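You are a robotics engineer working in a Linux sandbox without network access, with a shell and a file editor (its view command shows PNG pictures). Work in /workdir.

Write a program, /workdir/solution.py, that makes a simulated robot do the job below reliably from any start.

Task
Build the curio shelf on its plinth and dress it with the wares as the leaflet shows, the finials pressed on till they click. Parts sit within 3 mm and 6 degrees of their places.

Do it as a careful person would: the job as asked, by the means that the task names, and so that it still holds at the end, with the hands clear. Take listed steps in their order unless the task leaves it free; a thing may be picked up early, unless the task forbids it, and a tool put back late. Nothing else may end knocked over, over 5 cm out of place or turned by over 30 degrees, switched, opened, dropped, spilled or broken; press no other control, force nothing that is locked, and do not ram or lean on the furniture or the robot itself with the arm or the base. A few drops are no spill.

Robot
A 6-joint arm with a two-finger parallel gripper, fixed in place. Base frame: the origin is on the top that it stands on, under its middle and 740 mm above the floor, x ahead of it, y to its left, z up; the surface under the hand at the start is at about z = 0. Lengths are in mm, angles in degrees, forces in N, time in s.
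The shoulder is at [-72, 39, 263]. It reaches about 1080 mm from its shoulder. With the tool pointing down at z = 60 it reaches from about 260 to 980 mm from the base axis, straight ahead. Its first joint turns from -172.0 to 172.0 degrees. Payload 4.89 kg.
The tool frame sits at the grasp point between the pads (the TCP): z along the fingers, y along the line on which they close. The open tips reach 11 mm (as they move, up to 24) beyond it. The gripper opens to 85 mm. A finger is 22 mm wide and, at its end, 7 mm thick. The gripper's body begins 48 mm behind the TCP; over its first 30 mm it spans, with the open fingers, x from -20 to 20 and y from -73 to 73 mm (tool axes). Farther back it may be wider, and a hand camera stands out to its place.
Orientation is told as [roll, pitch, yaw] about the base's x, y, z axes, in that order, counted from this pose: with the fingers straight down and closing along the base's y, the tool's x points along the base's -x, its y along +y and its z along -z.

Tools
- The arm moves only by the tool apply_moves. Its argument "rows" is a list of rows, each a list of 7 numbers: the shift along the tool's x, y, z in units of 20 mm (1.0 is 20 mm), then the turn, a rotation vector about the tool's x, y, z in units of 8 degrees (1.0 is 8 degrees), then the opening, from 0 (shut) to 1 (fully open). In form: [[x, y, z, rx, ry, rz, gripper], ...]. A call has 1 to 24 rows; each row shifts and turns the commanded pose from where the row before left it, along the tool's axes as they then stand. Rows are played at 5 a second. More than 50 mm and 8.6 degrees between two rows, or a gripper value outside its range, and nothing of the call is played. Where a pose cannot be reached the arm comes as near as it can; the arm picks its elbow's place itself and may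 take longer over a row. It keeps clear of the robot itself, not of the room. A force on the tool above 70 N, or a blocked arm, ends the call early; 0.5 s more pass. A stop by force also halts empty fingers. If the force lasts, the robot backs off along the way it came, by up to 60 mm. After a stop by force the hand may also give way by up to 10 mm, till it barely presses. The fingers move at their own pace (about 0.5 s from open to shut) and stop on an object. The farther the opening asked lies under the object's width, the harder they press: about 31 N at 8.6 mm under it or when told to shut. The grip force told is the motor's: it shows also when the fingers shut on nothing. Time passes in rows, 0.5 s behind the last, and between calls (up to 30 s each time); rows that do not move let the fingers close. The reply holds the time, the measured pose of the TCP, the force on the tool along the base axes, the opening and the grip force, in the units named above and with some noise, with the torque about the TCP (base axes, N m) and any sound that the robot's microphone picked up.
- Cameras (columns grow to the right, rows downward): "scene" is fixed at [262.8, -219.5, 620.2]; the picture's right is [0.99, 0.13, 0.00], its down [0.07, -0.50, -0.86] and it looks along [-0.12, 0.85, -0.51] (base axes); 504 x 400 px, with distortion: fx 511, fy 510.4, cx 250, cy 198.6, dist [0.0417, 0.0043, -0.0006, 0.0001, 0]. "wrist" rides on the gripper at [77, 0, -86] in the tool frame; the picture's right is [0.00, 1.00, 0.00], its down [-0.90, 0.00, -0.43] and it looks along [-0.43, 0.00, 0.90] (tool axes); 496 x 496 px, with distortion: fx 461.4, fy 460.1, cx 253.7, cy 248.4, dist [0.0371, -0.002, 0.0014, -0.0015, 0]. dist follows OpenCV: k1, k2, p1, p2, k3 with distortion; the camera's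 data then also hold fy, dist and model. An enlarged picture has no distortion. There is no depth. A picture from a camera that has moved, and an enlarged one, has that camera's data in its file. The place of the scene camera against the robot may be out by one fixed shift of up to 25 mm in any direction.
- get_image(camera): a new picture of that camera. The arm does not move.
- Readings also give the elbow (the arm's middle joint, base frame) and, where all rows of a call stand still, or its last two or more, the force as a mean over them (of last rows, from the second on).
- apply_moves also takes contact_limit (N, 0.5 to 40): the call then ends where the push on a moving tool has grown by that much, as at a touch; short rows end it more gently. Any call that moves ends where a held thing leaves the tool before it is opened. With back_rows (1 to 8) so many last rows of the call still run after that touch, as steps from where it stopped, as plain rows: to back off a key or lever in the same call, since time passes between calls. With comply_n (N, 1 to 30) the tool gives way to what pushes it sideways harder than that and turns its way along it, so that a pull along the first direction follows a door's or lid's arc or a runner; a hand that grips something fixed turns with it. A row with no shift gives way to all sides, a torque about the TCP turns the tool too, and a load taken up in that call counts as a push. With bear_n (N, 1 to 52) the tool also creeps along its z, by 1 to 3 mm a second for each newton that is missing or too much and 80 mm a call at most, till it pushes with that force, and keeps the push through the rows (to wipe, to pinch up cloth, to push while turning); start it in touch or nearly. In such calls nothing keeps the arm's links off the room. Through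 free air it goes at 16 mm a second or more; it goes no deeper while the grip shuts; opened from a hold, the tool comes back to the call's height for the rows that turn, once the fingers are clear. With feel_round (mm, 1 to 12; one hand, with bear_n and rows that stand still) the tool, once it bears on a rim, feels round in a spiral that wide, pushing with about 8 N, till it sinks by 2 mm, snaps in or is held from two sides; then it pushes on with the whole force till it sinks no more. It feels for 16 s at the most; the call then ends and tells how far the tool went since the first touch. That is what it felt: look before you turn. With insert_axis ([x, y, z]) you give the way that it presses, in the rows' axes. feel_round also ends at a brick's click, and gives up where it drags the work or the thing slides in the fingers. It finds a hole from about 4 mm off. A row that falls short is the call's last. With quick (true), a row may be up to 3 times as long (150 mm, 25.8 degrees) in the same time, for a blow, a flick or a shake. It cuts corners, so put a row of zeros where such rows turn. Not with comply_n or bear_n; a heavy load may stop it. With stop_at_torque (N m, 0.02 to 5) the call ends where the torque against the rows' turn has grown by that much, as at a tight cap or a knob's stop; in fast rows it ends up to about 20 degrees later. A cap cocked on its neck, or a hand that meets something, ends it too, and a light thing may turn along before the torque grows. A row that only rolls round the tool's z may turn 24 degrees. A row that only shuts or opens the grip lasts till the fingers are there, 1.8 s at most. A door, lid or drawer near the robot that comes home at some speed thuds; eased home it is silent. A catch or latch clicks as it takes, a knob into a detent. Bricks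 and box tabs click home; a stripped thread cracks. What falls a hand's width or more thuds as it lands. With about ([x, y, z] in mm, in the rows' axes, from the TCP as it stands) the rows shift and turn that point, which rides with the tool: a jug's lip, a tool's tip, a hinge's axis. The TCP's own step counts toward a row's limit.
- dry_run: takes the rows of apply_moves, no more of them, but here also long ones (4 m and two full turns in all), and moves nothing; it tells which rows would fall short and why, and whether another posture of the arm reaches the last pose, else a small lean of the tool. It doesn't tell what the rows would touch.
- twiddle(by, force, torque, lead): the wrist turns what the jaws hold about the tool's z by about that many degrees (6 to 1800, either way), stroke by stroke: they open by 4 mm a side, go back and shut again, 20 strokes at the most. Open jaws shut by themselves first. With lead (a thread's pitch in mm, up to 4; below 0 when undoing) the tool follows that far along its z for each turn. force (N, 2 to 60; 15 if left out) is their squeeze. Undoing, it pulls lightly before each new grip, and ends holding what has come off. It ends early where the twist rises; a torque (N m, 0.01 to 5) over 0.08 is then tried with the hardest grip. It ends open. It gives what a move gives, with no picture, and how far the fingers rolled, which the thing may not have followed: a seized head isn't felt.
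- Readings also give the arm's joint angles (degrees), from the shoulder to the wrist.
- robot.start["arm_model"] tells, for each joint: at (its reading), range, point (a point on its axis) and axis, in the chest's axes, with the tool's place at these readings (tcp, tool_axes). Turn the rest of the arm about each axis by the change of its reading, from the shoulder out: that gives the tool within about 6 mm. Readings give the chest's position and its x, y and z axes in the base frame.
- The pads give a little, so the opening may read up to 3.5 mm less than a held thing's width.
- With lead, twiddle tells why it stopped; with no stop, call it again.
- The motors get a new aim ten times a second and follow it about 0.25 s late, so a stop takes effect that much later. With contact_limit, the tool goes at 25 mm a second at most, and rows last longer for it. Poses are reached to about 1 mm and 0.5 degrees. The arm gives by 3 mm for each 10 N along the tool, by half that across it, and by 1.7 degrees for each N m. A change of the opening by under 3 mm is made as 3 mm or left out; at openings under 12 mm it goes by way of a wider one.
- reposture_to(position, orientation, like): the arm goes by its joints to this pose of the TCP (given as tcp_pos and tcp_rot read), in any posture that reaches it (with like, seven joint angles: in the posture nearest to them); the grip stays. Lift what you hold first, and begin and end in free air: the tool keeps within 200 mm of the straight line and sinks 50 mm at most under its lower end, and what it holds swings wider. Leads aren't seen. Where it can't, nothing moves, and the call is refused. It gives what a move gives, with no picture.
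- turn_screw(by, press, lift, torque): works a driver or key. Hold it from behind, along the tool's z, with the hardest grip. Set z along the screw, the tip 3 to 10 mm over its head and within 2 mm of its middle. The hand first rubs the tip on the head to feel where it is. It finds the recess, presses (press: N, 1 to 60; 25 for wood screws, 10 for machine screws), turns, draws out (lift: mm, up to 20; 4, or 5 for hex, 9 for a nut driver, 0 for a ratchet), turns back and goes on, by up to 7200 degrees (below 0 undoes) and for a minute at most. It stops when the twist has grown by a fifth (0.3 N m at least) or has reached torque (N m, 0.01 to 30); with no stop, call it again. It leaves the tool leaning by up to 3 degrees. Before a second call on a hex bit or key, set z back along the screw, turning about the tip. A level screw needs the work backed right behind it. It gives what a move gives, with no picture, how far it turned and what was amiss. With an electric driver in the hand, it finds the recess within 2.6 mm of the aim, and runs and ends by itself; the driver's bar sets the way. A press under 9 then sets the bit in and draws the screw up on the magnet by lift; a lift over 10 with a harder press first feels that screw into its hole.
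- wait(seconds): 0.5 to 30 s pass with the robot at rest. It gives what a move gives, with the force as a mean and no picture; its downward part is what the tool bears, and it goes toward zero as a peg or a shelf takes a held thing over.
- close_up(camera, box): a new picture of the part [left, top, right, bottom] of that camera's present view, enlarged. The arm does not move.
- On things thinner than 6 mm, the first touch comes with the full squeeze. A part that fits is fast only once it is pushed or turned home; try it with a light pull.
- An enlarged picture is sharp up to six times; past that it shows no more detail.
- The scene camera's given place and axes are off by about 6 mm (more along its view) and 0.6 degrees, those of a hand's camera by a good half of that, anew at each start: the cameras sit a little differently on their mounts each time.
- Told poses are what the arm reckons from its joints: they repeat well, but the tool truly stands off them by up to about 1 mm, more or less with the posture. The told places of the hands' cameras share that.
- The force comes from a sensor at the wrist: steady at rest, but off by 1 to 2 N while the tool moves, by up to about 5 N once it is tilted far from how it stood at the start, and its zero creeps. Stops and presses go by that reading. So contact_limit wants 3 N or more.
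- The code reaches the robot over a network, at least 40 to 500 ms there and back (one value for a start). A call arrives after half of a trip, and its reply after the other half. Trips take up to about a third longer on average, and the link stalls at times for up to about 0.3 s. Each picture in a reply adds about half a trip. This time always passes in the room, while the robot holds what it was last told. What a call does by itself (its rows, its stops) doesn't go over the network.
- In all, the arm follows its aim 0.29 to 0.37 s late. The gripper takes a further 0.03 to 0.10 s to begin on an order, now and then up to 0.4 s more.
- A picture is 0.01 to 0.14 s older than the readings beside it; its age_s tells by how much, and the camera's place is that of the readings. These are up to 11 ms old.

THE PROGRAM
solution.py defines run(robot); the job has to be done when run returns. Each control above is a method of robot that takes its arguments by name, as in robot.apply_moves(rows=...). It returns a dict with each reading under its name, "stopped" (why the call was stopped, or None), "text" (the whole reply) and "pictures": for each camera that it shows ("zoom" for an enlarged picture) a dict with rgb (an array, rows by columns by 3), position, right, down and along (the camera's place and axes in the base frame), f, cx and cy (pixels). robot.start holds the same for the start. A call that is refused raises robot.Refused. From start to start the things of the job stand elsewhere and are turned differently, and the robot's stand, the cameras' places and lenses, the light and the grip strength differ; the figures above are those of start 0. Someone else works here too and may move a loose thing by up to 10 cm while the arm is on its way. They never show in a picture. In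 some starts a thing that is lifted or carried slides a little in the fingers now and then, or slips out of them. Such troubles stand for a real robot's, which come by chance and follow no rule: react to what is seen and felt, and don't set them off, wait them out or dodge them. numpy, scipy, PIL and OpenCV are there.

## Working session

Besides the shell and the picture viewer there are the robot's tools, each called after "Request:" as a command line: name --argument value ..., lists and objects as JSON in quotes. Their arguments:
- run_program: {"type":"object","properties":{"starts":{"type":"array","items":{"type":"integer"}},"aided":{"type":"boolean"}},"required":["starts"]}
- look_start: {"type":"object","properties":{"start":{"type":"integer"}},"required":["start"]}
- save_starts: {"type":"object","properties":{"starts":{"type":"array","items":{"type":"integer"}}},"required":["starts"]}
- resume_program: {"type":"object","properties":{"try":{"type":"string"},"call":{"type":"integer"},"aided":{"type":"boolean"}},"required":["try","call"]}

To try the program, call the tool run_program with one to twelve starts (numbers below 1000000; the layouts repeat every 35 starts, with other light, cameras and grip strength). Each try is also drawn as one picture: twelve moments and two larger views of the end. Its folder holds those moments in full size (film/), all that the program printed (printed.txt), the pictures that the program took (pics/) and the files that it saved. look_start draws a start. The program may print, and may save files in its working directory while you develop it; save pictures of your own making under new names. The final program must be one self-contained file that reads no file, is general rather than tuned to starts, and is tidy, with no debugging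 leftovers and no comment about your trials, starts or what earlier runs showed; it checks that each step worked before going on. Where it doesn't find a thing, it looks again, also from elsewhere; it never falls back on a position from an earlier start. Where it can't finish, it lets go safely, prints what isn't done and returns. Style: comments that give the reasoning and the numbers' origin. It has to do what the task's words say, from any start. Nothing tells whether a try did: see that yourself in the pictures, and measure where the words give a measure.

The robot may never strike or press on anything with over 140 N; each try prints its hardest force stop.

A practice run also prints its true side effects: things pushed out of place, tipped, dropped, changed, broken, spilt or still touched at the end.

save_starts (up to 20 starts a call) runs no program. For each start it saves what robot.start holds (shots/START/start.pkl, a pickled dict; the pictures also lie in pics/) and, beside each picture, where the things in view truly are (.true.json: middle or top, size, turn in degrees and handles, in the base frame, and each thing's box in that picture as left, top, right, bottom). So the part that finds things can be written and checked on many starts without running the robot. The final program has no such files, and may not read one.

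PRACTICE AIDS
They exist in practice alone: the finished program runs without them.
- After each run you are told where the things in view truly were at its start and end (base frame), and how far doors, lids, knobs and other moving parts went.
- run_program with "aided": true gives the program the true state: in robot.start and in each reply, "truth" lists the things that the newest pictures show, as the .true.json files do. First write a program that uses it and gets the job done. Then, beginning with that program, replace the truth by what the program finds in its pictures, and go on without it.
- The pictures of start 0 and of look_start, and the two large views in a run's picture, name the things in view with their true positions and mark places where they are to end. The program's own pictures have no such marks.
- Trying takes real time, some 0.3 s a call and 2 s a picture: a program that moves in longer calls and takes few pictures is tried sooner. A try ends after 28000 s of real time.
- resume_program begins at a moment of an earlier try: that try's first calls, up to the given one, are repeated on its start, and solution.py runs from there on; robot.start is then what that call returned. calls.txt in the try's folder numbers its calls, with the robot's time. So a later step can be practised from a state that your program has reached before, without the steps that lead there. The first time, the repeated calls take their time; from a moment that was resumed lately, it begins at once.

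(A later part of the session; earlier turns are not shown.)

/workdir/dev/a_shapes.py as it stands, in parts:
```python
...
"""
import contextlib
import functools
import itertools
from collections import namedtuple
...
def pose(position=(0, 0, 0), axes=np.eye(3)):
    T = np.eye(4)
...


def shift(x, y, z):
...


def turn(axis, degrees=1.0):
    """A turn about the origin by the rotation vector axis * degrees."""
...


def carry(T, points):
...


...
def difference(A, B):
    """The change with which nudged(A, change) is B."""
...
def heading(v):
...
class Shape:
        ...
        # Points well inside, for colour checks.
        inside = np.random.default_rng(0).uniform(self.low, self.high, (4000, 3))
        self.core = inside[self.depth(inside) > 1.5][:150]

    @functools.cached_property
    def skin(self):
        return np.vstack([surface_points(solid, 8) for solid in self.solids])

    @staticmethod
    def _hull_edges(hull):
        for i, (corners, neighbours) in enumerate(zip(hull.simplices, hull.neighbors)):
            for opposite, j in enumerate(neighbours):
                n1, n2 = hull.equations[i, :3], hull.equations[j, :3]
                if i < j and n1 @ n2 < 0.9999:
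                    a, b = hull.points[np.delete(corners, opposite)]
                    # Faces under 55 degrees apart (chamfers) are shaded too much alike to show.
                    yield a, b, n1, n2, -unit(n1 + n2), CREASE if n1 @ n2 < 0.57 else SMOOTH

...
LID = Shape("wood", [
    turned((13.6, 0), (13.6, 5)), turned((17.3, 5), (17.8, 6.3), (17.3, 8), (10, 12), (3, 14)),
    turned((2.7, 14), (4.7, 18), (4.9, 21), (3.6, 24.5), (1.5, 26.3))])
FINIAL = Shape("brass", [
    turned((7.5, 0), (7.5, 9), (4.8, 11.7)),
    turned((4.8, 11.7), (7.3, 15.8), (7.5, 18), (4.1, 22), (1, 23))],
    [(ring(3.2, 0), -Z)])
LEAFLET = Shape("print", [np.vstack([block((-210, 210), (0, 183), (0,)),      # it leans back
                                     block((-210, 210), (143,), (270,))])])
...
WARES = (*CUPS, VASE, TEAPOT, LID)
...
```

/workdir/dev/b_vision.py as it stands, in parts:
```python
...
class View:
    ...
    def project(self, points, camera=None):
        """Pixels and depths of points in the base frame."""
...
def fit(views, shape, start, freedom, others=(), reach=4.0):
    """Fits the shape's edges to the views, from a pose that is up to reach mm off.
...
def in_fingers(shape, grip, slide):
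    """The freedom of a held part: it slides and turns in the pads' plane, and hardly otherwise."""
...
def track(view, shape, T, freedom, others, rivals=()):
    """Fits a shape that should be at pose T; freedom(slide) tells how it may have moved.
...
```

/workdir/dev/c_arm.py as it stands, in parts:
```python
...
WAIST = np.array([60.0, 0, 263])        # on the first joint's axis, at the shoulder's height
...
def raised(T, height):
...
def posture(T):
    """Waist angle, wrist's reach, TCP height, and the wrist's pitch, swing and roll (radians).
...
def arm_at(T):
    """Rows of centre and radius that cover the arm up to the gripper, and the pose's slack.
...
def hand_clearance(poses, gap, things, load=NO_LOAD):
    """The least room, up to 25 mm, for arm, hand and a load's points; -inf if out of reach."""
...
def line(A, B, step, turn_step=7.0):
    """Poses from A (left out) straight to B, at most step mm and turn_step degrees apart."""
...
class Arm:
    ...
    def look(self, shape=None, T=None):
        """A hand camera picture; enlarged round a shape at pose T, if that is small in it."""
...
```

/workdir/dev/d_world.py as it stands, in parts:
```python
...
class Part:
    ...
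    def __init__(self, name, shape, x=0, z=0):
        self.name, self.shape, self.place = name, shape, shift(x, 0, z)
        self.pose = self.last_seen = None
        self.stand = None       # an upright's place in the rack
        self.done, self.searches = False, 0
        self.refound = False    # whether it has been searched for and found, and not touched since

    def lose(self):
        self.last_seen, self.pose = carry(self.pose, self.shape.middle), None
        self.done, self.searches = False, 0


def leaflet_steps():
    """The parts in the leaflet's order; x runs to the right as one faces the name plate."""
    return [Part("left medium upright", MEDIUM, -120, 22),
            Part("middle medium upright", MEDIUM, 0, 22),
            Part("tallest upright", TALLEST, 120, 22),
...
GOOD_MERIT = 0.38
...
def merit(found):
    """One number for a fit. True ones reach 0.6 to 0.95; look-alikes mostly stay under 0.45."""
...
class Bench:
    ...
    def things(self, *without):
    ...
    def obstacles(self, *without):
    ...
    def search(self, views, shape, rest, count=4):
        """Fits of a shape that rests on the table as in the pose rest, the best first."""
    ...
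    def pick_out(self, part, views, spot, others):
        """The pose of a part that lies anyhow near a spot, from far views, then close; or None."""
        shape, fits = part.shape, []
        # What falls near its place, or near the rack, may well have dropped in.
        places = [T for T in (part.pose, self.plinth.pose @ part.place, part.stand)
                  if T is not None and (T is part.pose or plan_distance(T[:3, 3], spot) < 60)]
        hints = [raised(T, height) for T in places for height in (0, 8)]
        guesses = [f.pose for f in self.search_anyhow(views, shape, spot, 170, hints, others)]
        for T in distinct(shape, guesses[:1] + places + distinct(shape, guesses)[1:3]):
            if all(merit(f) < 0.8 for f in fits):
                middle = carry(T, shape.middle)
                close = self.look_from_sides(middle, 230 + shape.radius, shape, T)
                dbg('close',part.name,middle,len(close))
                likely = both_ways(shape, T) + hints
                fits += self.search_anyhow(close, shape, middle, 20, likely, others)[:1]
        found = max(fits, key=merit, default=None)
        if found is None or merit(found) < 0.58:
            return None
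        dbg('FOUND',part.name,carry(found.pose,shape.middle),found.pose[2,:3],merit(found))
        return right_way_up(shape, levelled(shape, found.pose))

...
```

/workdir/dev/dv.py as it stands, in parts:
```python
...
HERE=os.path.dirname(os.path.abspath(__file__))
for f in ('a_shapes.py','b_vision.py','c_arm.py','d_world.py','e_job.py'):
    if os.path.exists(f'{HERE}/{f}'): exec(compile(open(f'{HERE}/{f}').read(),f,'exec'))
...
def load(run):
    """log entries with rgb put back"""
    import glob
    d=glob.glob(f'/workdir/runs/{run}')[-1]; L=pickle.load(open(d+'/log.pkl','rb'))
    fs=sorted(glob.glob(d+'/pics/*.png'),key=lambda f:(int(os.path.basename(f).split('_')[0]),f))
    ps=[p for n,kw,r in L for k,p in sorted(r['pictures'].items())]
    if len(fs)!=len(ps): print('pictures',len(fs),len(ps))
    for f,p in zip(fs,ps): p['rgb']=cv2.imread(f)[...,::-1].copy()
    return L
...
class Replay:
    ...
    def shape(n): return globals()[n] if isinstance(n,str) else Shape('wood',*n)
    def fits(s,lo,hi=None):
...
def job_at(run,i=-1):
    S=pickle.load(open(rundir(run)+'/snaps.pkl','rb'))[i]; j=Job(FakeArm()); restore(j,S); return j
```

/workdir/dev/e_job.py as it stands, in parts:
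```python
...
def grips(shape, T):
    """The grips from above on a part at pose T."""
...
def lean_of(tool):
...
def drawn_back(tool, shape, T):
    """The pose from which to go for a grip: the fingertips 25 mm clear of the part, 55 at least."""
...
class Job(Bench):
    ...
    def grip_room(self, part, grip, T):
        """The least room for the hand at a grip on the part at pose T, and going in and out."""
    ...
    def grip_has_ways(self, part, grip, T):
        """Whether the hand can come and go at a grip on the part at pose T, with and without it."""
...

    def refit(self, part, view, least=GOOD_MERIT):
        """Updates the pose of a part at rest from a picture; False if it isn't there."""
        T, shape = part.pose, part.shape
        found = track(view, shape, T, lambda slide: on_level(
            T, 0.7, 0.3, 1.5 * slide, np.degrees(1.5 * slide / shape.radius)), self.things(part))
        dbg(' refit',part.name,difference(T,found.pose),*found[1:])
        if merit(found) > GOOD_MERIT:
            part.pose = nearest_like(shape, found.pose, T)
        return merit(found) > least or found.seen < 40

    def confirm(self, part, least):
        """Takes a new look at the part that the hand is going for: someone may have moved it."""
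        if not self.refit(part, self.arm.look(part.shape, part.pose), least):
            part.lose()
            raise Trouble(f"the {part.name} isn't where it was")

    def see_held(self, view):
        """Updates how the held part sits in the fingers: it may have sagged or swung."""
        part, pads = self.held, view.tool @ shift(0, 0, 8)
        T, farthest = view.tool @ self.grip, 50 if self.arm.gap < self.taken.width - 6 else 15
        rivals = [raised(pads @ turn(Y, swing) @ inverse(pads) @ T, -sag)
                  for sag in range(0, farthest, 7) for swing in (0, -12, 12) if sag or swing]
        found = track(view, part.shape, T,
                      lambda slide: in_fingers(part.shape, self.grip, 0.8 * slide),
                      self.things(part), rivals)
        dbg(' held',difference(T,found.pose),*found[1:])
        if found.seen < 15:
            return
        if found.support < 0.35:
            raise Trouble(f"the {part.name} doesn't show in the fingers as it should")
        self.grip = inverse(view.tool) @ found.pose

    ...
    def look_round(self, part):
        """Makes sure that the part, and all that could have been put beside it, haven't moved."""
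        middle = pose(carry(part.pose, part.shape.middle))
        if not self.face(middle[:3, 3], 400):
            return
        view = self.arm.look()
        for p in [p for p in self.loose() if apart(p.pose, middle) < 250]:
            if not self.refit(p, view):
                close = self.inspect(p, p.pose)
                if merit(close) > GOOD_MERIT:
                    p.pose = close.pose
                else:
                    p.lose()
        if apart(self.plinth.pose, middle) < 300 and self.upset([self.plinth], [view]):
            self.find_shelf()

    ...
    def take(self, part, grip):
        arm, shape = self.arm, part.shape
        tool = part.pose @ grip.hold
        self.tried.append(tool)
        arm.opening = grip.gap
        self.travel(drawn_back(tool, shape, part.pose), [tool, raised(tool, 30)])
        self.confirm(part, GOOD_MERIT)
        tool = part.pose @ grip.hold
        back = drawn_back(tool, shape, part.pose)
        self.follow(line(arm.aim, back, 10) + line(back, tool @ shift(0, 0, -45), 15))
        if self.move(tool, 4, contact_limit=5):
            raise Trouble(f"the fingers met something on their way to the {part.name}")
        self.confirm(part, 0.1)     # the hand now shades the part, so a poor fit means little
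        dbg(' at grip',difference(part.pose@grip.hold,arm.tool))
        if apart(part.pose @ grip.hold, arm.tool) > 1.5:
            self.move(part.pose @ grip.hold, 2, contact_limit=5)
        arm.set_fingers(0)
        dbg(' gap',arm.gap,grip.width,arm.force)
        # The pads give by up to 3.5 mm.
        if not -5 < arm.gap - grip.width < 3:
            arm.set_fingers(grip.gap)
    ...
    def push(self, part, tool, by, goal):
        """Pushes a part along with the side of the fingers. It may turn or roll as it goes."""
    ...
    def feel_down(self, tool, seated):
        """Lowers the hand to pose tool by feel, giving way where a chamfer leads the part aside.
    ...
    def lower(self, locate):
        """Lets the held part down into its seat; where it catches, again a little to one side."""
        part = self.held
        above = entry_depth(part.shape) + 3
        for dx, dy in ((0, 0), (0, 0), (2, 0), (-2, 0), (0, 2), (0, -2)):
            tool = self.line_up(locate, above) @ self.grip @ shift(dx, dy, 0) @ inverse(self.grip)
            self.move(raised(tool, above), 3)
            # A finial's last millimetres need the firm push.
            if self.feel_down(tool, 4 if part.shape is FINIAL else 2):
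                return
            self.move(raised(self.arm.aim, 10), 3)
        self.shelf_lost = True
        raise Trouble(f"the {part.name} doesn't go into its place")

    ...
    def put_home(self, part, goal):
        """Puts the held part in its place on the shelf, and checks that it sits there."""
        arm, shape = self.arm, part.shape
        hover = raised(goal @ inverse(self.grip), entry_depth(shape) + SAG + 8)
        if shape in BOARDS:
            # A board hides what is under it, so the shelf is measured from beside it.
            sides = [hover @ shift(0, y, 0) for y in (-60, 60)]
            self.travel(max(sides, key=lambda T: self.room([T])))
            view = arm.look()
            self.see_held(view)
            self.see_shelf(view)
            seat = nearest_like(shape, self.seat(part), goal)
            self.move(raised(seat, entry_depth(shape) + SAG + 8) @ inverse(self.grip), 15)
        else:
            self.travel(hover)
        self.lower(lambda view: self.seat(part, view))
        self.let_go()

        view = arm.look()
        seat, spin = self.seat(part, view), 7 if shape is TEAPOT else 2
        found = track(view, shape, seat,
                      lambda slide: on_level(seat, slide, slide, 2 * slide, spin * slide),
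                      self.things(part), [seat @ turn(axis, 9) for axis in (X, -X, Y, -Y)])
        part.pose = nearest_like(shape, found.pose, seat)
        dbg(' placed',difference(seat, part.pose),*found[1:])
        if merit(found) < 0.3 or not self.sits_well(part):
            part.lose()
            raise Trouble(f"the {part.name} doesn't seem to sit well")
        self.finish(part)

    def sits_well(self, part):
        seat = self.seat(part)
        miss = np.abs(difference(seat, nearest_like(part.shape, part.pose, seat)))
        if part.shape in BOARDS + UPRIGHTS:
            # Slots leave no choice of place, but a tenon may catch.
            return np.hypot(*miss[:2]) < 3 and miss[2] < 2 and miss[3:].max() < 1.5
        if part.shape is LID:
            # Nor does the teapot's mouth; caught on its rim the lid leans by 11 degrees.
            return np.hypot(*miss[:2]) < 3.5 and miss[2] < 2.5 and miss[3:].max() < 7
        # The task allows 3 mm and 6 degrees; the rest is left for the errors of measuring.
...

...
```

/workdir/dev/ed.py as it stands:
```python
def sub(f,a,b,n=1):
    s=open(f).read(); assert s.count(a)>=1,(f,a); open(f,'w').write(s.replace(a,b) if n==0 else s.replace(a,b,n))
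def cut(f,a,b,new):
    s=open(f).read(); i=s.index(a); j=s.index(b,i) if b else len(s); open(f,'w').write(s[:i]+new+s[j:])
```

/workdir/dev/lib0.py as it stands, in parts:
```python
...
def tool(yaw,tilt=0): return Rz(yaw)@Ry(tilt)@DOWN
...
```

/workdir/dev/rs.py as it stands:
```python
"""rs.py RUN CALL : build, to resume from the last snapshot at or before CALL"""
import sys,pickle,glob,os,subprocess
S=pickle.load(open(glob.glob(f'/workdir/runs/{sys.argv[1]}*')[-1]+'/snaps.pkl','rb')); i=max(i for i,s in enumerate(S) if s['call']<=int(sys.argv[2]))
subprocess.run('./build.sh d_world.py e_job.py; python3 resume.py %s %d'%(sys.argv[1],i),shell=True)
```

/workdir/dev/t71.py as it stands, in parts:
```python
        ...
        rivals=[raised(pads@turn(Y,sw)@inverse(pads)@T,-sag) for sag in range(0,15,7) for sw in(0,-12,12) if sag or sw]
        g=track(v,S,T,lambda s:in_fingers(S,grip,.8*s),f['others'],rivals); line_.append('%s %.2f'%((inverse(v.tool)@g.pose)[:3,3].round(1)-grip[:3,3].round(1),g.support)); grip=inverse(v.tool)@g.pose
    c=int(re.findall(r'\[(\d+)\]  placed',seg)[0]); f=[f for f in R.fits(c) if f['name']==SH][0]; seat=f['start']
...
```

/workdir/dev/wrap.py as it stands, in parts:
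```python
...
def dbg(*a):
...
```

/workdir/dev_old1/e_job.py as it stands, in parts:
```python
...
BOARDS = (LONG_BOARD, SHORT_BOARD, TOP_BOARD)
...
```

```bash
cd /workdir/dev; export OMP_NUM_THREADS=1; python3 - <<'EOF'
from ed import *
f='b_vision.py'
sub('a_shapes.py','import contextlib\n','import contextlib\nimport copy\n')
sub(f,'''    @staticmethod
    def sample(image, pixels):''','''    def without(self, outlines):
        """The same view, but for a band of 5 pixels to either side of these outlines."""
        view, lines = copy.copy(self), [np.int32(self.project(o)[0].round()) for o in outlines]
        view.usable = cv2.polylines(self.usable.copy(), lines, True, 0, 10)
        return view

    @staticmethod
    def sample(image, pixels):''')
f='e_job.py'
sub(f,'''        found = track(view, part.shape, T,
                      lambda slide: in_fingers(part.shape, self.grip, 0.8 * slide),
''','''        if part.shape in WARES:     # the round rim of its seat looks much like a ware's outline
            rims = (carry(U, rim) for shape, U in self.things(part) for rim, _ in shape.rims)
            view = view.without(r for r in rims if np.linalg.norm(r.mean(0) - T[:3, 3]) < 50)
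        found = track(view, part.shape, T,
                      lambda slide: in_fingers(part.shape, self.grip, 0.8 * slide),
''')
s=open('t71.py').read().replace("        g=track(v,S,T,lambda","        if S in WARES: v=v.without(r for r in (carry(U,rim) for sh,U in f['others'] for rim,_ in sh.rims) if np.linalg.norm(r.mean(0)-T[:3,3])<50)\n        g=track(v,S,T,lambda"); open('t71.py','w').write(s)
EOF
cat > t72.py <<'EOF'
from dv import *
for a in sys.argv[1:]:
    run,c=a.split(':'); R=Replay(run.replace('_','_start')); f=R.fits(int(c))[0]; v=f['views'][0]; S=f['shape']; T=f['start']; grip=inverse(v.tool)@T; pads=v.tool@shift(0,0,8)
    rivals=[raised(pads@turn(Y,sw)@inverse(pads)@T,-sag) for sag in range(0,15,7) for sw in(0,-12,12) if sag or sw]
    n=fit([v],S,T,in_fingers(S,grip,.8),f['others'],2.5); g=track(v,S,T,lambda s:in_fingers(S,grip,.8*s),f['others'],rivals)
    print(a,f['name'],'near',difference(T,n.pose).round(1),'%.2f %.0f'%(n.support,n.seen),'got',difference(T,g.pose).round(1),'%.2f'%g.support)
EOF
(python3 t72.py 049_103:535 054_112:699 054_113:512 054_117:532 054_119:586 055_114:761 055_126:580 055_127:529 055_127:552 055_129:549 054_113:637 049_107:123 > /tmp/c.txt; python3 t71.py lid LID 055_start124 055_start128 055_start121 > /tmp/a.txt) &  python3 t71.py vase VASE 055_start12[2-4] 055_start128 054_start11[0-3] > /tmp/b.txt; python3 t71.py "white cup" WHITE_CUP 055_start12[13] 054_start118 049_start10[67]  > /tmp/d.txt; wait; cat /tmp/c.txt /tmp/a.txt /tmp/b.txt /tmp/d.txt
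```

```text
049_103:535 FINIAL near [-0.2  0.1  0.1  0.  -0.   0. ] 0.69 38 got [  3.6   0.    0.2  -0.  -12.9   0. ] 0.96
054_112:699 FINIAL near [-0.3  0.3  0.1  0.1  0.1  0. ] 0.71 35 got [-0.8  1.9 -0.   5.4  1.7  0.1] 1.00
054_113:512 FINIAL near [ 0.3  0.1  0.3 -0.  -0.2  0. ] 0.70 35 got [  4.    0.1   2.4  -0.  -15.6   0. ] 1.00
054_117:532 FINIAL near [-0.3 -0.2 -0.1 -0.   0.1 -0.1] 0.66 35 got [-0.3 -0.2 -0.1 -0.   0.1 -0.1] 0.66
054_119:586 FINIAL near [-0.4  0.2 -0.2  0.   0.2  0. ] 0.65 38 got [  3.4   0.5   1.5   0.  -16.    0.1] 0.96
055_114:761 FINIAL near [-0.   0.3  0.   0.  -0.   0.1] 0.66 35 got [-0.   0.3  0.   0.  -0.   0.1] 0.66
055_126:580 FINIAL near [-0.2 -0.3 -0.2 -0.   0.2 -0.1] 0.73 38 got [  3.3  -0.5   1.6   0.  -14.7  -0.1] 0.96
055_127:529 FINIAL near [-0.3 -0.2 -0.2 -0.   0.2 -0. ] 0.61 38 got [  2.9  -0.3   2.1   0.1 -14.8  -0.1] 0.92
055_127:552 FINIAL near [-0.1  0.   0.   0.   0.   0. ] 0.84 36 got [-0.1  0.   0.   0.   0.   0. ] 0.84
055_129:549 FINIAL near [-0.2 -0.1 -0.1 -0.   0.  -0. ] 0.77 35 got [-0.2 -0.1 -0.1 -0.   0.  -0. ] 0.77
054_113:637 FINIAL near [ 0. -0.  0.  0. -0. -0.] 0.04 27 got [-2.5  0.5 -3.   0.   0.1  0. ] 0.74
049_107:123 FINIAL near [-0.   0.   0.1  0.  -0.   0. ] 0.25 50 got [ 9.4  0.2 -2.9 -0.  -9.2  0.1] 0.91
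121 [-0.4  0.4  0. ] 0.95 [0.  0.1 0.1] 1.00 [0. 0. 0.] 1.00 | placed [ 1.   0.3 -0.1] 0.84
124 [-1.2 -0.2  0.1] 1.00 [ 0.  -0.1  0. ] 0.80 [ 0.   0.2 -0.1] 0.72 | placed [-0.1 -0.1 -0.1] 0.86
128 [-0.9 -0.3 -0.2] 0.97 [0.4 0.  0.1] 0.98 [-0.1 -0.1 -0.1] 0.92 [-0.4  0.1 -0.2] 0.92 | placed [-0.5  0.1  2.3] 0.85
110 [-0.9 -0.2 -0.5] 0.70 [ 0.1 -0.1 -0.2] 0.68 [ 0.2  0.  -0.1] 0.63 | placed [0.4 0.4 0.4] 0.76
111 [-0.3  0.2 -0.3] 0.61 [-0.3 -0.3  0. ] 0.82 [-0.1 -0.1  0.2] 0.82 | placed [-0.9  0.3  0.1] 0.82
112 [-0.6 -0.4  0.1] 0.79 [ 0.1 -0.1 -0.1] 0.80 [0.1 0.1 0. ] 0.71 | placed [ 0.1  0.2 -0.1] 0.80
113 [0.1 0.1 0. ] 0.55 [-0.2  0.1  0.1] 0.76 [0.  0.  0.1] 0.83 | placed [ 1.5 -0.3  0.1] 0.89
122 [0.1 0.8 0. ] 0.93 [0.  0.1 0. ] 0.88 [0.1 0.  0. ] 0.68 | placed [-0.6  0.1 -0.1] 0.74
123 [ 0.1 -0.3 -0.1] 0.61 [ 0.  -0.2 -0.1] 0.62 [ 0.1  0.1 -0.2] 0.77 [ 0.  -0.1  0.1] 0.76 | placed [-0.8 -0.3 -0.1] 0.78
124 [ 0.2 -0.5  0. ] 0.46 [-0.5 -0.2  0. ] 0.68 [ 0.  -0.1  0.1] 0.79 | placed [-1.1 -0.6  0. ] 0.91
128 [-1.   0.1  1. ] 0.65 [ 0.2  0.3 -0.2] 0.70 [ 0.3  0.2 -0.1] 0.77 [ 0.   0.  -0.1] 0.77 | placed [-0.1 -0.8  0.1] 0.85Traceback (most recent call last):
  File "/workdir/dev/t71.py", line 12, in <module>
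    f=[f for f in R.fits(c) if f['name']==SH][0]; v=f['views'][0]
      ~~~~~~~~~~~~~~~~~~~~~~~~~~~~~~~~~~~~~~~^^^
IndexError: list index out of range
```

```bash
cd /workdir/dev; export OMP_NUM_THREADS=1; python3 - <<'EOF'
from ed import *
f='d_world.py'
sub(f,'''        self.done, self.searches = False, 0


def leaflet''','''        self.done, self.searches = False, 0

    def least_merit(self):
        """How well the part has to fit a close picture to count as being where it is expected.

        A board that has been moved along its length, or a toppled finial, still fits by half.
        One that has been searched for may lie where it shows badly.
        """
        return GOOD_MERIT if self.refound else 0.55 if self.shape in WARES else 0.7


def leaflet''')
sub(f,'''                dbg('close',part.name,middle,len(close))
''','''                dbg('close',part.name,middle,len(close))
                close += views if len(close) < 2 else []    # at the end of its reach
''')
f='e_job.py'
sub(f,"def refit(self, part, view, least=GOOD_MERIT):","def refit(self, part, view, shaded=False):")
sub(f,'''        return merit(found) > least or found.seen < 40

    def confirm(self, part, least):''','''        # In the hand's shade a poor fit means little.
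        return merit(found) > (0.1 if shaded else part.least_merit()) or found.seen < 40

    def confirm(self, part, shaded=False):''')
sub(f,"self.arm.look(part.shape, part.pose), least):","self.arm.look(part.shape, part.pose), shaded):")
sub(f,"self.confirm(part, GOOD_MERIT)","self.confirm(part)",0)
sub(f,"self.confirm(part, 0.1)     # the hand now shades the part, so a poor fit means little","self.confirm(part, shaded=True)")
sub(f,"                if merit(close) > GOOD_MERIT:\n                    p.pose = close.pose","                if merit(close) > p.least_merit():\n                    p.pose = close.pose")
sub(f,"        if found.support < 0.35:\n","        if found.support < (0.6 if part.shape in BOARDS else 0.35):\n")
sub(f,"if merit(found) < 0.3 or not self.sits_well(part):","if merit(found) < part.least_merit() or not self.sits_well(part):")
sub(f,'''            # A finial's last millimetres need the firm push.
            if self.feel_down(tool, 4 if part.shape is FINIAL else 2):''','''            # A finial's last millimetres need the firm push; a lid that catches stays 5 mm up.
            if self.feel_down(tool, 4 if part.shape in (FINIAL, LID) else 2):''')
sub(f,"miss[2] < 2.5 and miss[3:].max() < 7","miss[2] < 4 and miss[3:].max() < 7")
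EOF
grep -n "GOOD_MERIT" *_*.py; python3 rs.py 055_start123 384
```

```text
d_world.py:33:        return GOOD_MERIT if self.refound else 0.55 if self.shape in WARES else 0.7
d_world.py:57:GOOD_MERIT = 0.38
d_world.py:329:            if merit(close) > GOOD_MERIT:
e_job.py:368:        if merit(found) > GOOD_MERIT:
e_job.py:424:            bearer.pose = found.pose if merit(found) > GOOD_MERIT else bearer.pose
/workdir/runs/055_start123 384 10
```

Request:
resume_program --try "055_start123" --call 384 --aided true

```text
start 123: the program ran to its end; ended at 1201 s after 123 calls; force stops 0; side effects: none; picture: runs/056_start123/film.png
truly, at the start (base frame, mm): shelf plinth middle [146.0, -458.0, 11.0], turned -1.0 degrees; medium upright middle [409.0, -296.0, 48.0], turned -74.0 degrees; medium upright middle [426.0, -357.0, 48.0], turned -74.0 degrees; tallest upright middle [391.0, -234.0, 73.0], turned -74.0 degrees; short upright middle [435.0, -388.0, 38.0], turned -74.0 degrees; tall upright middle [400.0, -265.0, 63.0], turned -74.0 degrees; short upright middle [417.0, -326.0, 38.0], turned -74.0 degrees; long shelf board middle [257.0, -826.0, 5.0], turned 97.0 degrees; short shelf board middle [375.0, -809.0, 5.0], turned -125.0 degrees; top shelf board middle [368.0, -563.0, 9.0], turned -90.0 degrees; show cup middle [279.0, -235.0, 14.0], turned -142.0 degrees; show cup middle [141.0, -267.0, 14.0], turned 105.0 degrees; show cup middle [126.0, -350.0, 14.0], turned -107.0 degrees; bud vase middle [291.0, -323.0, 40.0], turned 111.0 degrees; show teapot middle [80.0, -753.0, 25.0], turned -22.0 degrees; show teapot lid middle [372.0, -924.0, 14.0], turned -173.0 degrees
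truly, at the end (base frame, mm): shelf plinth middle [146.0, -458.0, 11.0], turned -1.0 degrees; medium upright middle [25.0, -455.0, 52.0], turned -1.0 degrees; medium upright middle [146.0, -458.0, 52.0], turned 179.0 degrees; tallest upright middle [265.0, -461.0, 77.0], turned -1.0 degrees; short upright middle [197.0, -458.0, 162.0], turned -1.0 degrees; tall upright middle [54.0, -455.0, 137.0], turned 178.0 degrees; short upright middle [169.0, -458.0, 112.0], turned 179.0 degrees; long shelf board middle [98.0, -457.0, 87.0], turned -1.0 degrees; short shelf board middle [218.0, -459.0, 137.0], turned -1.0 degrees; top shelf board middle [125.0, -457.0, 191.0], turned 179.0 degrees; show cup middle [233.0, -460.0, 153.0], turned -169.0 degrees; show teapot middle [80.0, -753.0, 25.0], turned -22.0 degrees; show teapot lid middle [372.0, -924.0, 14.0], turned -173.0 degrees; brass finial middle [539.0, -896.0, 7.0], turned 106.0 degrees; brass finial middle [167.0, -916.0, 8.0], turned 119.0 degrees
Stopping: there is no way to take the left finial.
Not in place: left finial, right finial, teapot, lid.
calls 124 real 736 cpu 615
```

```bash
cd /workdir/dev; export OMP_NUM_THREADS=1; grep -v "anyhow\|check" ../runs/056_start123/trace.txt | grep -i "finial\|==" | cut -c1-170; cat > t73.py <<'EOF'
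from dv import *
# plan view of a snapshot
j=job_at(sys.argv[1],int(sys.argv[2])); im=np.full((900,900,3),255,np.uint8); c=j.parts[13].pose[:2,3] if len(sys.argv)<4 else np.array(eval(sys.argv[3])); k=1.4
px=lambda P:np.int32(np.c_[(P[:,0]-c[0])*k+450,450-(P[:,1]-c[1])*k])
cv2.polylines(im,[px(j.outline)],True,(0,0,0),1)
for s,T in j.things():
    for so in s.solids: cv2.polylines(im,[cv2.convexHull(px(carry(T,so)))],True,(0,0,200),1)
for C,T in j.clutter:
    for so in C.solids: cv2.polylines(im,[px(so[::2])],True,(200,100,0),1)
cv2.imwrite('../v/a.png',im)
for p in j.parts: print(p.name,None if p.pose is None else (p.pose[:3,3],round(np.linalg.norm(p.pose[:2,3]-WAIST[:2]))),p.done) if not p.done else 0
EOF
python3 t73.py 056_start123 -1
```

```text
[4]  refit left finial [ 0.05 -0.15  0.06 -0.4   0.    0.  ] 1.00 1.0 74.25
[4] == slide left finial [ 530.16 -921.26    7.46] [ 493.2  -941.3    27.53] [27.43 35.68  0.  ] [-37.  62. -32.]
[7]  refit left finial [-0.52  0.47  0.06 -0.92  0.   -0.  ] 0.94 0.9965248 75.90
[19] near left finial [ 533.99 -902.94    7.45] 3
[23] close left finial [ 539.2  -895.58    3.91] 1
[23] FOUND left finial [ 539.01 -895.47    6.23] [-0.6   0.8  -0.03] 0.92
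[23] == upper short upright put_home [ 431.25 -386.74   18.  ] [ 195.73 -458.38  143.5 ] [-12.  93.  15.] [  1.  78. -95.]
[56] == blue cup put_home [ 124.02 -347.61    0.02] [ 231.49 -459.09  139.71] [-0. 90.  8.] [ 0. 90. 86.]
[86] == top board put_home [ 365.65 -560.85   -0.23] [ 123.82 -456.47  183.18] [ 0. 90. 17.] [-0. 90. 83.]
[121]  refit left finial [-1.22 -0.86  2.21  0.11 -0.15  0.01] 1.00 1.0 77.08
left finial (array([ 547.47, -891.37,    8.05]), 1016) False
right finial (array([ 171.15, -924.87,    7.35]), 932) False
teapot (array([  83.88, -753.79,   -0.12]), 754) False
lid (array([ 369.29, -923.34,   -0.  ]), 974) False
```

View /workdir/v/a.png

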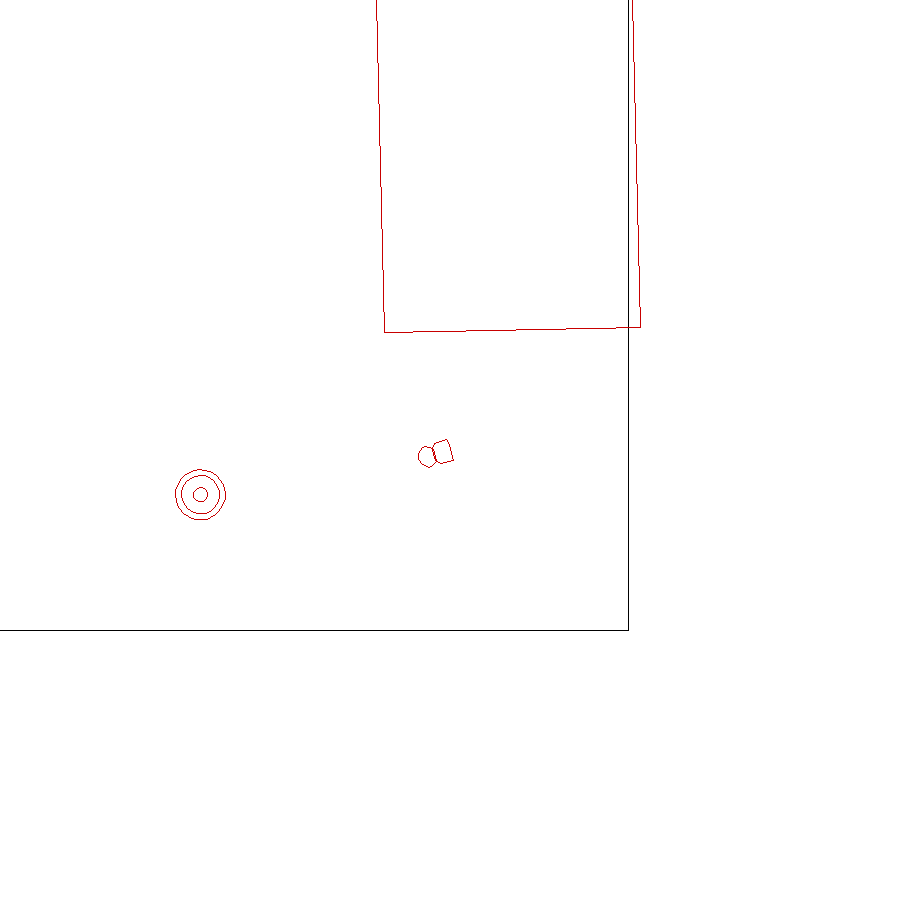

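```bash
cd /workdir/dev; export OMP_NUM_THREADS=1; ls -d ../runs/*start18 | tail -4; for d in $(ls -d ../runs/*start18 | tail -2); do grep -h "==.*finial\|find.*finial" $d/trace.txt | cut -c1-170; tail -2 $d/printed.txt; done; cat > t74.py <<'EOF'
from dv import *
j=job_at(sys.argv[1],int(sys.argv[2])); p=next(p for p in j.parts if p.name==sys.argv[3]); T=p.pose; print(T[:3,3],T[:3,2],[q.name for q in j.parts if q.done][-1:])
out=[]
for g in grips(p.shape,T):
    tool=T@g.hold; poses=[tool,*line(tool,drawn_back(tool,p.shape,T),25),raised(tool,30)]; sl=[arm_at(U)[1] for U in poses]
    if min(sl)<-25: continue
    r=j.grip_room(p,g,T); lim=''
    if min(sl)>-2.5:
        cl=[(hand_clearance(poses,g.gap,[o]),o[0].colour if hasattr(o[0],'colour') else 'clutter') for o in j.obstacles(p)]; lim=min(cl)
    out.append((round(min(sl)),r,g.cost,g.gap,np.degrees(posture(tool)[3:]).round(),round(lean_of(tool)),lim, r>2 and j.grip_has_ways(p,g,T)))
for o in sorted(out,key=lambda o:-o[0])[:14]: print(*o)
EOF
python3 t74.py 056_start123 0 "left finial"; python3 t74.py 056_start123 -1 "left finial"
```

```text
../runs/040_start18
../runs/043_start18
[76] find left finial [ 532. -924.] 0.97 close [ 531.34 -922.92    7.5 ] -167.11 1.00 1.0 74.66
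[79] find right finial [ 172. -928.] 0.91 close [ 172.93 -927.26    7.42] -99.94 1.00 0.9939798 76.75
File "solution.py", line 2298, in run | job.build() | File "solution.py", line 2292, in build | raise Trouble(f"the {part.name} couldn't be put in its place") | <run_path>.Trouble: the tall upright couldn't be put in its place | 
calls 585 real 450 cpu 138
[76] find left finial [ 531. -924.] 0.97 close [ 531.84 -923.07    7.55] -97.64 0.97 1.0 75.09
[79] find right finial [ 171. -927.] 0.91 close [ 173.   -926.98    7.43] 147.71 0.97 0.9946825 76.75
[469] == left finial put_aside [ 531.67 -923.34    7.54] [ 181.12 -627.54    7.5 ] [-36.  96.   9.] [  26.   64. -137.]
[643] == left finial put_aside [ 178.02 -630.57    6.79] [ 238.93 -656.04    0.  ] [ 42. 108. -18.] [ 18. 132. 116.]
Not in place: left finial, right finial, teapot, lid.
calls 683 real 731 cpu 194
[ 530.24 -921.4     7.51] [-0.99 -0.12 -0.  ] ['short board']
26 -inf 20 39 [-51. 102.   9.] 52 (np.float64(-43.328159032101325), 'print') False
26 -inf 35 31 [-51. 102.   9.] 52 (np.float64(-43.328159032101325), 'print') False
22 -42.672028685396185 20 39 [-44. 100.  10.] 45 (np.float64(-42.672028685396185), 'print') False
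22 -42.672028685396185 35 31 [-44. 100.  10.] 45 (np.float64(-42.672028685396185), 'print') False
8 -36.409813252681005 20 39 [-35.  98.  11.] 36 (np.float64(-36.409813252681005), 'print') False
8 -36.409813252681005 35 31 [-35.  98.  11.] 36 (np.float64(-36.409813252681005), 'print') False
2 -inf 40 31 [-32.  47. 133.] 52 (np.float64(5.471740556758974), 'wood') False
2 -inf 55 23 [-32.  47. 133.] 52 (np.float64(5.471740556758974), 'wood') False
2 -inf 40 31 [-32.  47. -47.] 52 (np.float64(5.471740556758974), 'wood') False
2 -inf 55 23 [-32.  47. -47.] 52 (np.float64(5.471740556758974), 'wood') False
-1 -inf 20 39 [ -35.   98. -169.] 36 (np.float64(-36.409813252681005), 'print') False
-1 -inf 35 31 [ -35.   98. -169.] 36 (np.float64(-36.409813252681005), 'print') False
-2 -inf 20 39 [ -44.  100. -170.] 45 (np.float64(-42.672028685396185), 'print') False
-2 -inf 35 31 [ -44.  100. -170.] 45 (np.float64(-42.672028685396185), 'print') False
[ 547.47 -891.37    8.05] [-0.96 -0.29 -0.03] ['top board']
54 -inf 41 39 [-52.  94.   3.] 52 (np.float64(-52.6197154404762), 'print') False
54 -inf 56 31 [-52.  94.   3.] 52 (np.float64(-52.6197154404762), 'print') False
51 -inf 20 39 [-52.  94.   3.] 52 (np.float64(-52.51744547320024), 'print') False
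51 -inf 35 31 [-52.  94.   3.] 52 (np.float64(-52.51744547320024), 'print') False
49 -inf 41 39 [-45.  93.   3.] 45 (np.float64(-51.462824715698986), 'print') False
49 -inf 56 31 [-45.  93.   3.] 45 (np.float64(-51.462824715698986), 'print') False
49 -inf 41 39 [-52.  94.   3.] 52 (np.float64(-52.768904816522024), 'print') False
49 -inf 56 31 [-52.  94.   3.] 52 (np.float64(-52.768904816522024), 'print') False
45 -46.690230291782996 20 39 [-45.  93.   3.] 45 (np.float64(-46.690230291782996), 'print') False
45 -46.690230291782996 35 31 [-45.  93.   3.] 45 (np.float64(-46.690230291782996), 'print') False
42 -44.41939398594221 41 39 [-45.  93.   3.] 45 (np.float64(-44.41939398594221), 'print') False
42 -44.41939398594221 56 31 [-45.  93.   3.] 45 (np.float64(-44.41939398594221), 'print') False
35 -inf 41 39 [-36.  93.   4.] 36 (np.float64(-45.81624929508624), 'print') False
35 -inf 56 31 [-36.  93.   4.] 36 (np.float64(-45.81624929508624), 'print') False
```

```bash
cd /workdir/dev; export OMP_NUM_THREADS=1; cat > t75.py <<'EOF'
from dv import *
import glob
seen={}
for d in sorted(glob.glob('/workdir/runs/0[45]*')):
    if not os.path.exists(d+'/snaps.pkl'): continue
    S=pickle.load(open(d+'/snaps.pkl','rb'))[-1]; T=S['parts'][-1]['pose']; n=int(d.split('start')[1])
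    if T is None: continue
    tr=open(d+'/trace.txt').read(); m=[l for l in tr.split('\n') if 'find print' in l]
    if not m: continue
    L=pickle.load(open(d+'/log.pkl','rb')); t=[t for n_,k,r in L for t in r.get('truth') or [] if 'leaflet' in t['name']]
    c=carry(T,LEAFLET.middle); f=carry(T,(0,0,0))
    seen.setdefault(n%35,[]).append('%s foot %s hd %.0f %s'%(d.split('/')[-1].replace('start',''),f[:2].round(),heading(T[:3,1]),m[-1].split('print')[1]))
for k in sorted(seen):
    if k==18: print(k,*seen[k],sep='\n   ')
    else: print(k,[s.split(' [')[1].split(']')[0]+s.split(']')[1] for s in seen[k]][-4:])
print(t[:1])
EOF
python3 t75.py | cut -c1-200; python3 t51.py 055_start123:3,6,9,12,15 055_start123:17,19,21,23,25
```

```text
0 [' 61. 759. hd 135  [0.64, 0.41, 0.38', ' 59. 761. hd 135  [0.81, 0.51, 0.4']
1 [' 490. -563. hd -2  [0.84, 0.51, 0.34', ' 491. -564. hd -1  [0.6, 0.4, 0.38']
2 [' 492. -579. hd 0  [0.75, 0.35, 0.31']
3 ['652.  36. hd 43  [0.78, 0.52, 0.51']
4 [' 618. -896. hd 52  [0.47, 0.46, 0.42']
5 ['761. -63. hd 45  [0.51, 0.46, 0.35']
6 [' 484. -535. hd -6  [0.63, 0.44, 0.41']
7 [' 490. -608. hd -1  [0.65, 0.44, 0.36']
8 [' 62. 760. hd 135  [0.88, 0.53, 0.47']
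9 [' 489. -537. hd -1  [0.55, 0.45, 0.44', ' 488. -537. hd -1  [0.55, 0.46, 0.45']
10 [' 63. 760. hd 135  [0.65, 0.57, 0.46']
11 [' 482. -561. hd -5  [0.74, 0.54, 0.5', ' 482. -561. hd -5  [0.74, 0.54, 0.49']
12 [' 496. -557. hd 1  [0.75, 0.54, 0.36']
13 [' 495. -630. hd 0  [0.77, 0.5, 0.33']
14 [' 492. -520. hd -0  [0.65, 0.47, 0.44']
15 ['638.  32. hd 42  [0.86, 0.54, 0.46']
16 [' 471. -492. hd 4  [0.55, 0.42, 0.39']
17 [' 495. -580. hd 0  [0.85, 0.49, 0.49', ' 494. -581. hd -0  [0.85, 0.49, 0.48', ' 493. -581. hd 0  [0.57, 0.42, 0.34']
18
   040_18 foot [ 499. -600.] hd 2  [0.8, 0.51, 0.49]
   043_18 foot [ 498. -600.] hd 2  [0.8, 0.51, 0.5]
   055_123 foot [ 679. -594.] hd -179  [0.63, 0.63, 0.53]
19 [' 47. 755. hd 134  [0.71, 0.5, 0.34']
20 [' 63. 762. hd 135  [0.63, 0.43, 0.36']
21 ['674.  15. hd 48  [0.51, 0.39, 0.31', '674.  15. hd 48  [0.51, 0.39, 0.3', '675.  14. hd 48  [0.64, 0.38, 0.33']
22 [' 500. -598. hd 2  [0.71, 0.4, 0.26', ' 500. -598. hd 2  [0.7, 0.41, 0.35', ' 499. -601. hd 2  [0.66, 0.41, 0.28']
23 ['760. -61. hd 45  [0.82, 0.51, 0.5']
24 [' 481. -483. hd -1  [0.55, 0.42, 0.4']
25 ['689.   8. hd 45  [0.51, 0.44, 0.39']
26 ['772. -87. hd 45  [0.82, 0.53, 0.35']
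28 [' 68. 751. hd 140  [0.68, 0.52, 0.39']
29 [' 494. -532. hd 0  [0.52, 0.51, 0.44']
30 ['690.  10. hd 45  [0.82, 0.49, 0.39', '689.   9. hd 45  [0.57, 0.39, 0.38']
31 ['694.  19. hd 45  [0.7, 0.47, 0.36', '695.  18. hd 45  [0.54, 0.47, 0.41']
32 [' 498. -632. hd -0  [0.59, 0.41, 0.34', ' 497. -632. hd -1  [0.9, 0.49, 0.41']
33 ['690.   9. hd 45  [0.6, 0.43, 0.36', '691.   9. hd 45  [0.7, 0.43, 0.4']
34 [' 494. -519. hd -1  [0.65, 0.53, 0.42', ' 496. -518. hd -0  [0.7, 0.56, 0.54']
[]
```

View /workdir/v/a.png

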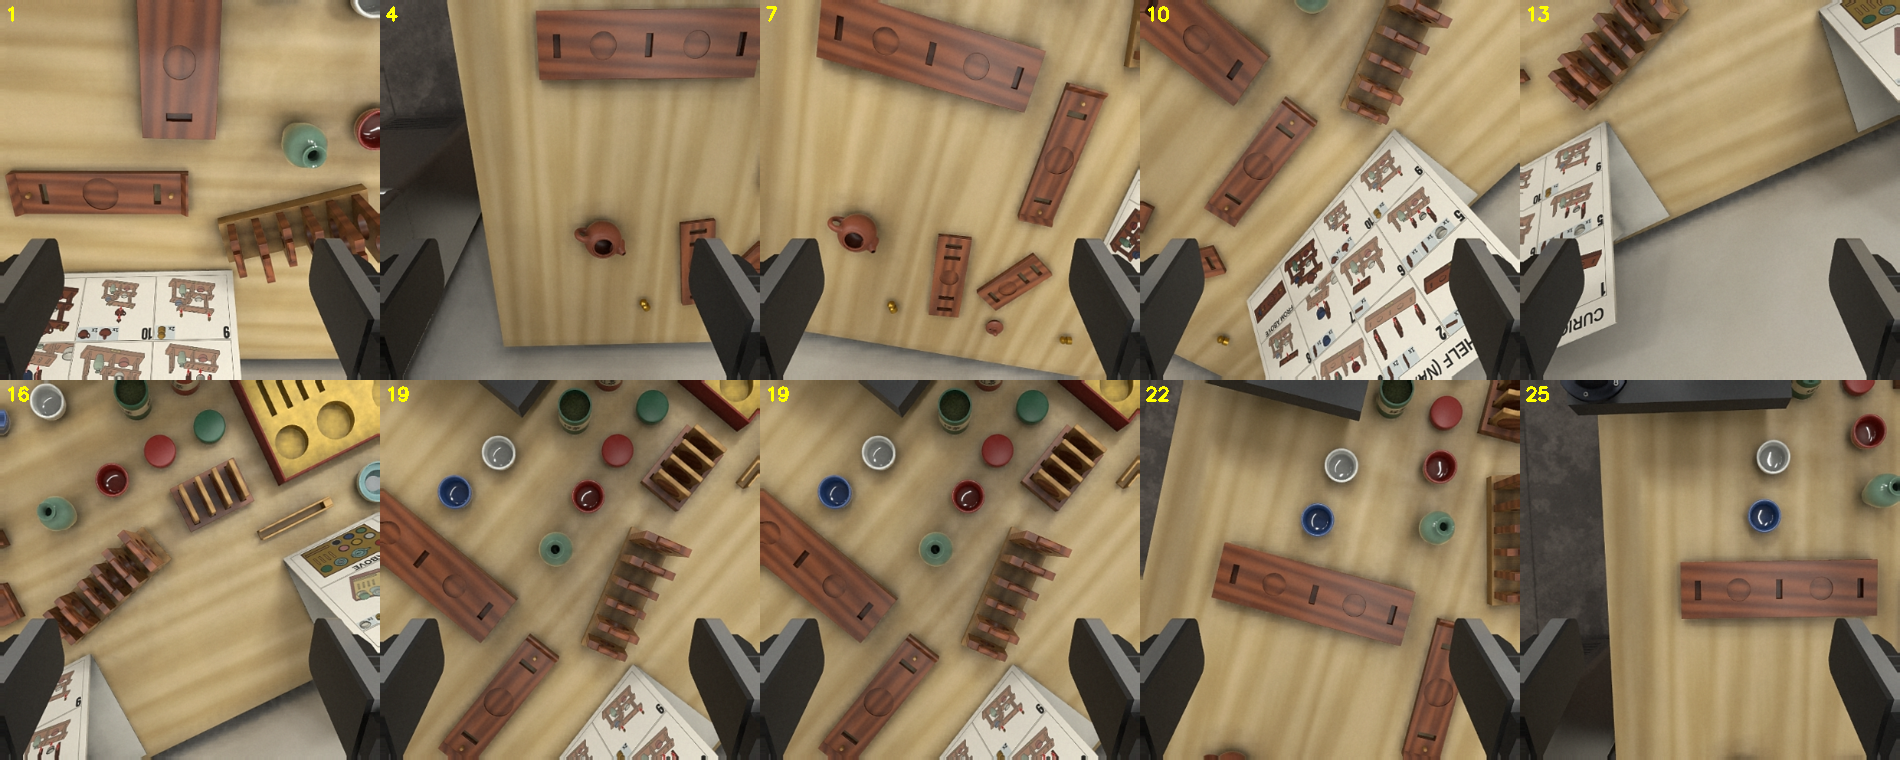

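```bash
cd /workdir/dev; export OMP_NUM_THREADS=1; cat > t76.py <<'EOF'
from dv import *
import glob,re
def setup(run):
    R=Replay(run); j=job_at(run,0); tr=open(R.d+'/trace.txt').read(); c=int(re.findall(r'\[(\d+)\] find print',tr)[-1])
    R.op.calibrated=False; me=R.op.mount_error; R.op.mount_error=np.eye(4)
    views=[R.view(i) for i,(n,k,r) in enumerate(R.L) if n=='get_image' and 1<i<=c]
    old=j.leaflet.pose; j.leaflet.pose=j.rack.pose=None
    for p in j.parts: p.pose=None
    return R,j,views,old
if __name__=='__main__':
  for d in sorted(sum((glob.glob(f'/workdir/runs/{a}*') for a in sys.argv[1:]),[])):
    run=os.path.basename(d); R,j,views,old=setup(run)
    fits=j.search(views,LEAFLET,np.eye(4),6)
    print(run[-3:],len(views),'old',old[:2,3].round(),round(heading(old[:3,1])),*['| %s %d s%.2f f%.2f %d pl%s'%(f.pose[:2,3].round(),heading(f.pose[:3,1]),f.support,f.fill,f.seen,carry(inverse(f.pose),j.plinth.pose[:3,3])[:2].round()) for f in fits[:3]],flush=True)
EOF
(python3 t76.py 054 > /tmp/a.txt & python3 t76.py 055_start12 > /tmp/b.txt; wait); cat /tmp/a.txt /tmp/b.txt | sed 's/\. / /g; s/\.\]/]/g; s/  */ /g'
```

```text
108 10 old [652 36] 43 | [653 34] 42 s0.78 f0.92 3134 pl[ 63 -255] | [713 -31] 42 s0.52 f0.87 3158 pl[ -26 -255] | [843 99] -137 s0.51 f0.86 3075 pl[ 18 438]
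109 10 old [ 618 -896] 52 | [ 617 -893] 53 s0.47 f0.89 1002 pl[-597 39] | [ 491 -583] 0 s0.46 f0.81 2574 pl[ -80 -329] | [ 492 -666] 0 s0.42 f0.89 2024 pl[-160 -331]
110 10 old [761 -63] 45 | [757 -66] 44 s0.51 f0.82 2692 pl[ -2 -229] | [1061 -187] 99 s0.46 f0.91 1072 pl[-467 41] | [ 816 -123] 45 s0.35 f0.89 2155 pl[ -86 -230]
111 10 old [ 484 -535] -6 | [ 479 -533] -5 s0.63 f0.86 2790 pl[ 152 -322] | [ 608 -860] 53 s0.44 f0.93 1065 pl[-498 -106] | [ 470 -623] -5 s0.41 f0.87 2260 pl[ 62 -323]
112 8 old [ 490 -608] -1 | [ 491 -611] 0 s0.65 f0.81 2297 pl[ -28 -231] | [ 490 -670] 0 s0.44 f0.92 1942 pl[ -86 -230] | [ 574 -781] 23 s0.36 f0.95 1288 pl[-308 -208]
113 10 old [ 62 760] 135 | [ 61 756] 135 s0.88 f0.90 2148 pl[ 19 -245] | [123 819] 135 s0.53 f0.90 1587 pl[ -69 -245] | [ 172 1040] -166 s0.47 f0.88 985 pl[-448 27]
114 8 old [ 489 -537] -1 | [ 485 -537] -1 s0.55 f0.89 2815 pl[ 70 -213] | [ 485 -621] 0 s0.45 f0.89 2276 pl[ -16 -215] | [ 587 -822] 56 s0.44 f0.94 1507 pl[-384 11]
115 10 old [ 63 760] 135 | [ 61 761] 134 s0.65 f0.90 1916 pl[ -5 -377] | [ 177 1063] -167 s0.57 f0.90 957 pl[-592 -17] | [120 819] 134 s0.46 f0.89 1557 pl[ -87 -377]
116 10 old [ 482 -561] -5 | [ 485 -560] -4 s0.74 f0.85 2611 pl[ 37 -223] | [ 609 -893] 49 s0.54 f0.87 1003 pl[-470 15] | [ 639 -762] 57 s0.50 f0.95 1624 pl[-419 -47]
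117 8 old [ 496 -557] 1 | [ 495 -554] 1 s0.75 f0.86 2574 pl[ 55 -240] | [ 496 -636] 1 s0.54 f0.89 2197 pl[ -28 -240] | [635 53] 79 s0.36 f0.89 572 pl[-247 -725]
118 8 old [ 495 -630] 0 | [ 493 -629] 0 s0.77 f0.82 2313 pl[ -58 -383] | [ 493 -689] 0 s0.50 f0.90 1823 pl[-117 -383] | [ 580 -798] 33 s0.33 f0.96 1322 pl[-449 -264]
119 10 old [ 492 -520] 0 | [ 492 -520] 0 s0.65 f0.86 2926 pl[ 132 -352] | [ 614 -812] 57 s0.47 f0.91 1341 pl[-486 -120] | [ 492 -608] 0 s0.44 f0.88 2304 pl[ 44 -352]
120 10 old [638 32] 42 | [639 29] 41 s0.86 f0.91 3425 pl[ 52 -193] | [698 -38] 41 s0.54 f0.87 3116 pl[ -38 -193] | [935 -81] 105 s0.46 f0.90 2442 pl[-407 52]
121 10 old [ 471 -492] 4 | [ 473 -500] 3 s0.55 f0.87 3100 pl[ 16 -214] | [ 479 -573] 4 s0.42 f0.90 2728 pl[ -58 -214] | [ 654 -478] -174 s0.39 f0.92 4050 pl[-14 396]
122 10 old [ 493 -581] 0 | [ 497 -575] 0 s0.57 f0.84 2515 pl[ 13 -234] | [ 497 -657] 0 s0.42 f0.91 2024 pl[ -68 -234] | [ 595 -754] 33 s0.34 f0.97 1600 pl[-321 -185]
123 8 old [ 679 -594] -179 | [ 672 -596] -178 s0.63 f0.91 2406 pl[149 525] | [ 489 -599] 1 s0.63 f0.86 2488 pl[-149 -342] | [ 491 -677] 1 s0.53 f0.94 1781 pl[-227 -342]
124 10 old [ 47 755] 134 | [ 51 754] 133 s0.71 f0.92 2068 pl[ -16 -215] | [115 818] 132 s0.50 f0.87 1759 pl[-101 -219] | [ 80 932] 168 s0.34 f0.93 1181 pl[-314 -177]
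125 10 old [ 63 762] 135 | [ 66 763] 135 s0.63 f0.90 2022 pl[ 37 -234] | [130 828] 135 s0.43 f0.87 1542 pl[ -55 -234] | [109 950] 173 s0.36 f0.96 1149 pl[-306 -187]
126 10 old [675 14] 48 | [674 10] 47 s0.64 f0.92 2942 pl[ -32 -382] | [732 -44] 47 s0.38 f0.93 2972 pl[-107 -381] | [843 -58] 68 s0.33 f0.97 2283 pl[-347 -344]
127 10 old [ 499 -601] 2 | [ 500 -600] 1 s0.66 f0.76 2324 pl[ 5 -251] | [ 502 -682] 1 s0.41 f0.90 1869 pl[ -78 -251] | [ 591 -772] 37 s0.28 f0.91 1712 pl[-335 -175]
128 10 old [760 -61] 45 | [758 -64] 45 s0.82 f0.83 2726 pl[ -8 -336] | [1074 -186] 99 s0.51 f0.92 1027 pl[-570 -16] | [ 812 -117] 45 s0.50 f0.90 2218 pl[ -85 -336]
129 10 old [ 481 -483] -1 | [ 476 -483] 0 s0.55 f0.84 3423 pl[ 8 -205] | [ 474 -565] 0 s0.42 f0.89 2590 pl[ -74 -205] | [ 608 -788] 54 s0.40 f0.92 1653 pl[-449 50]
```

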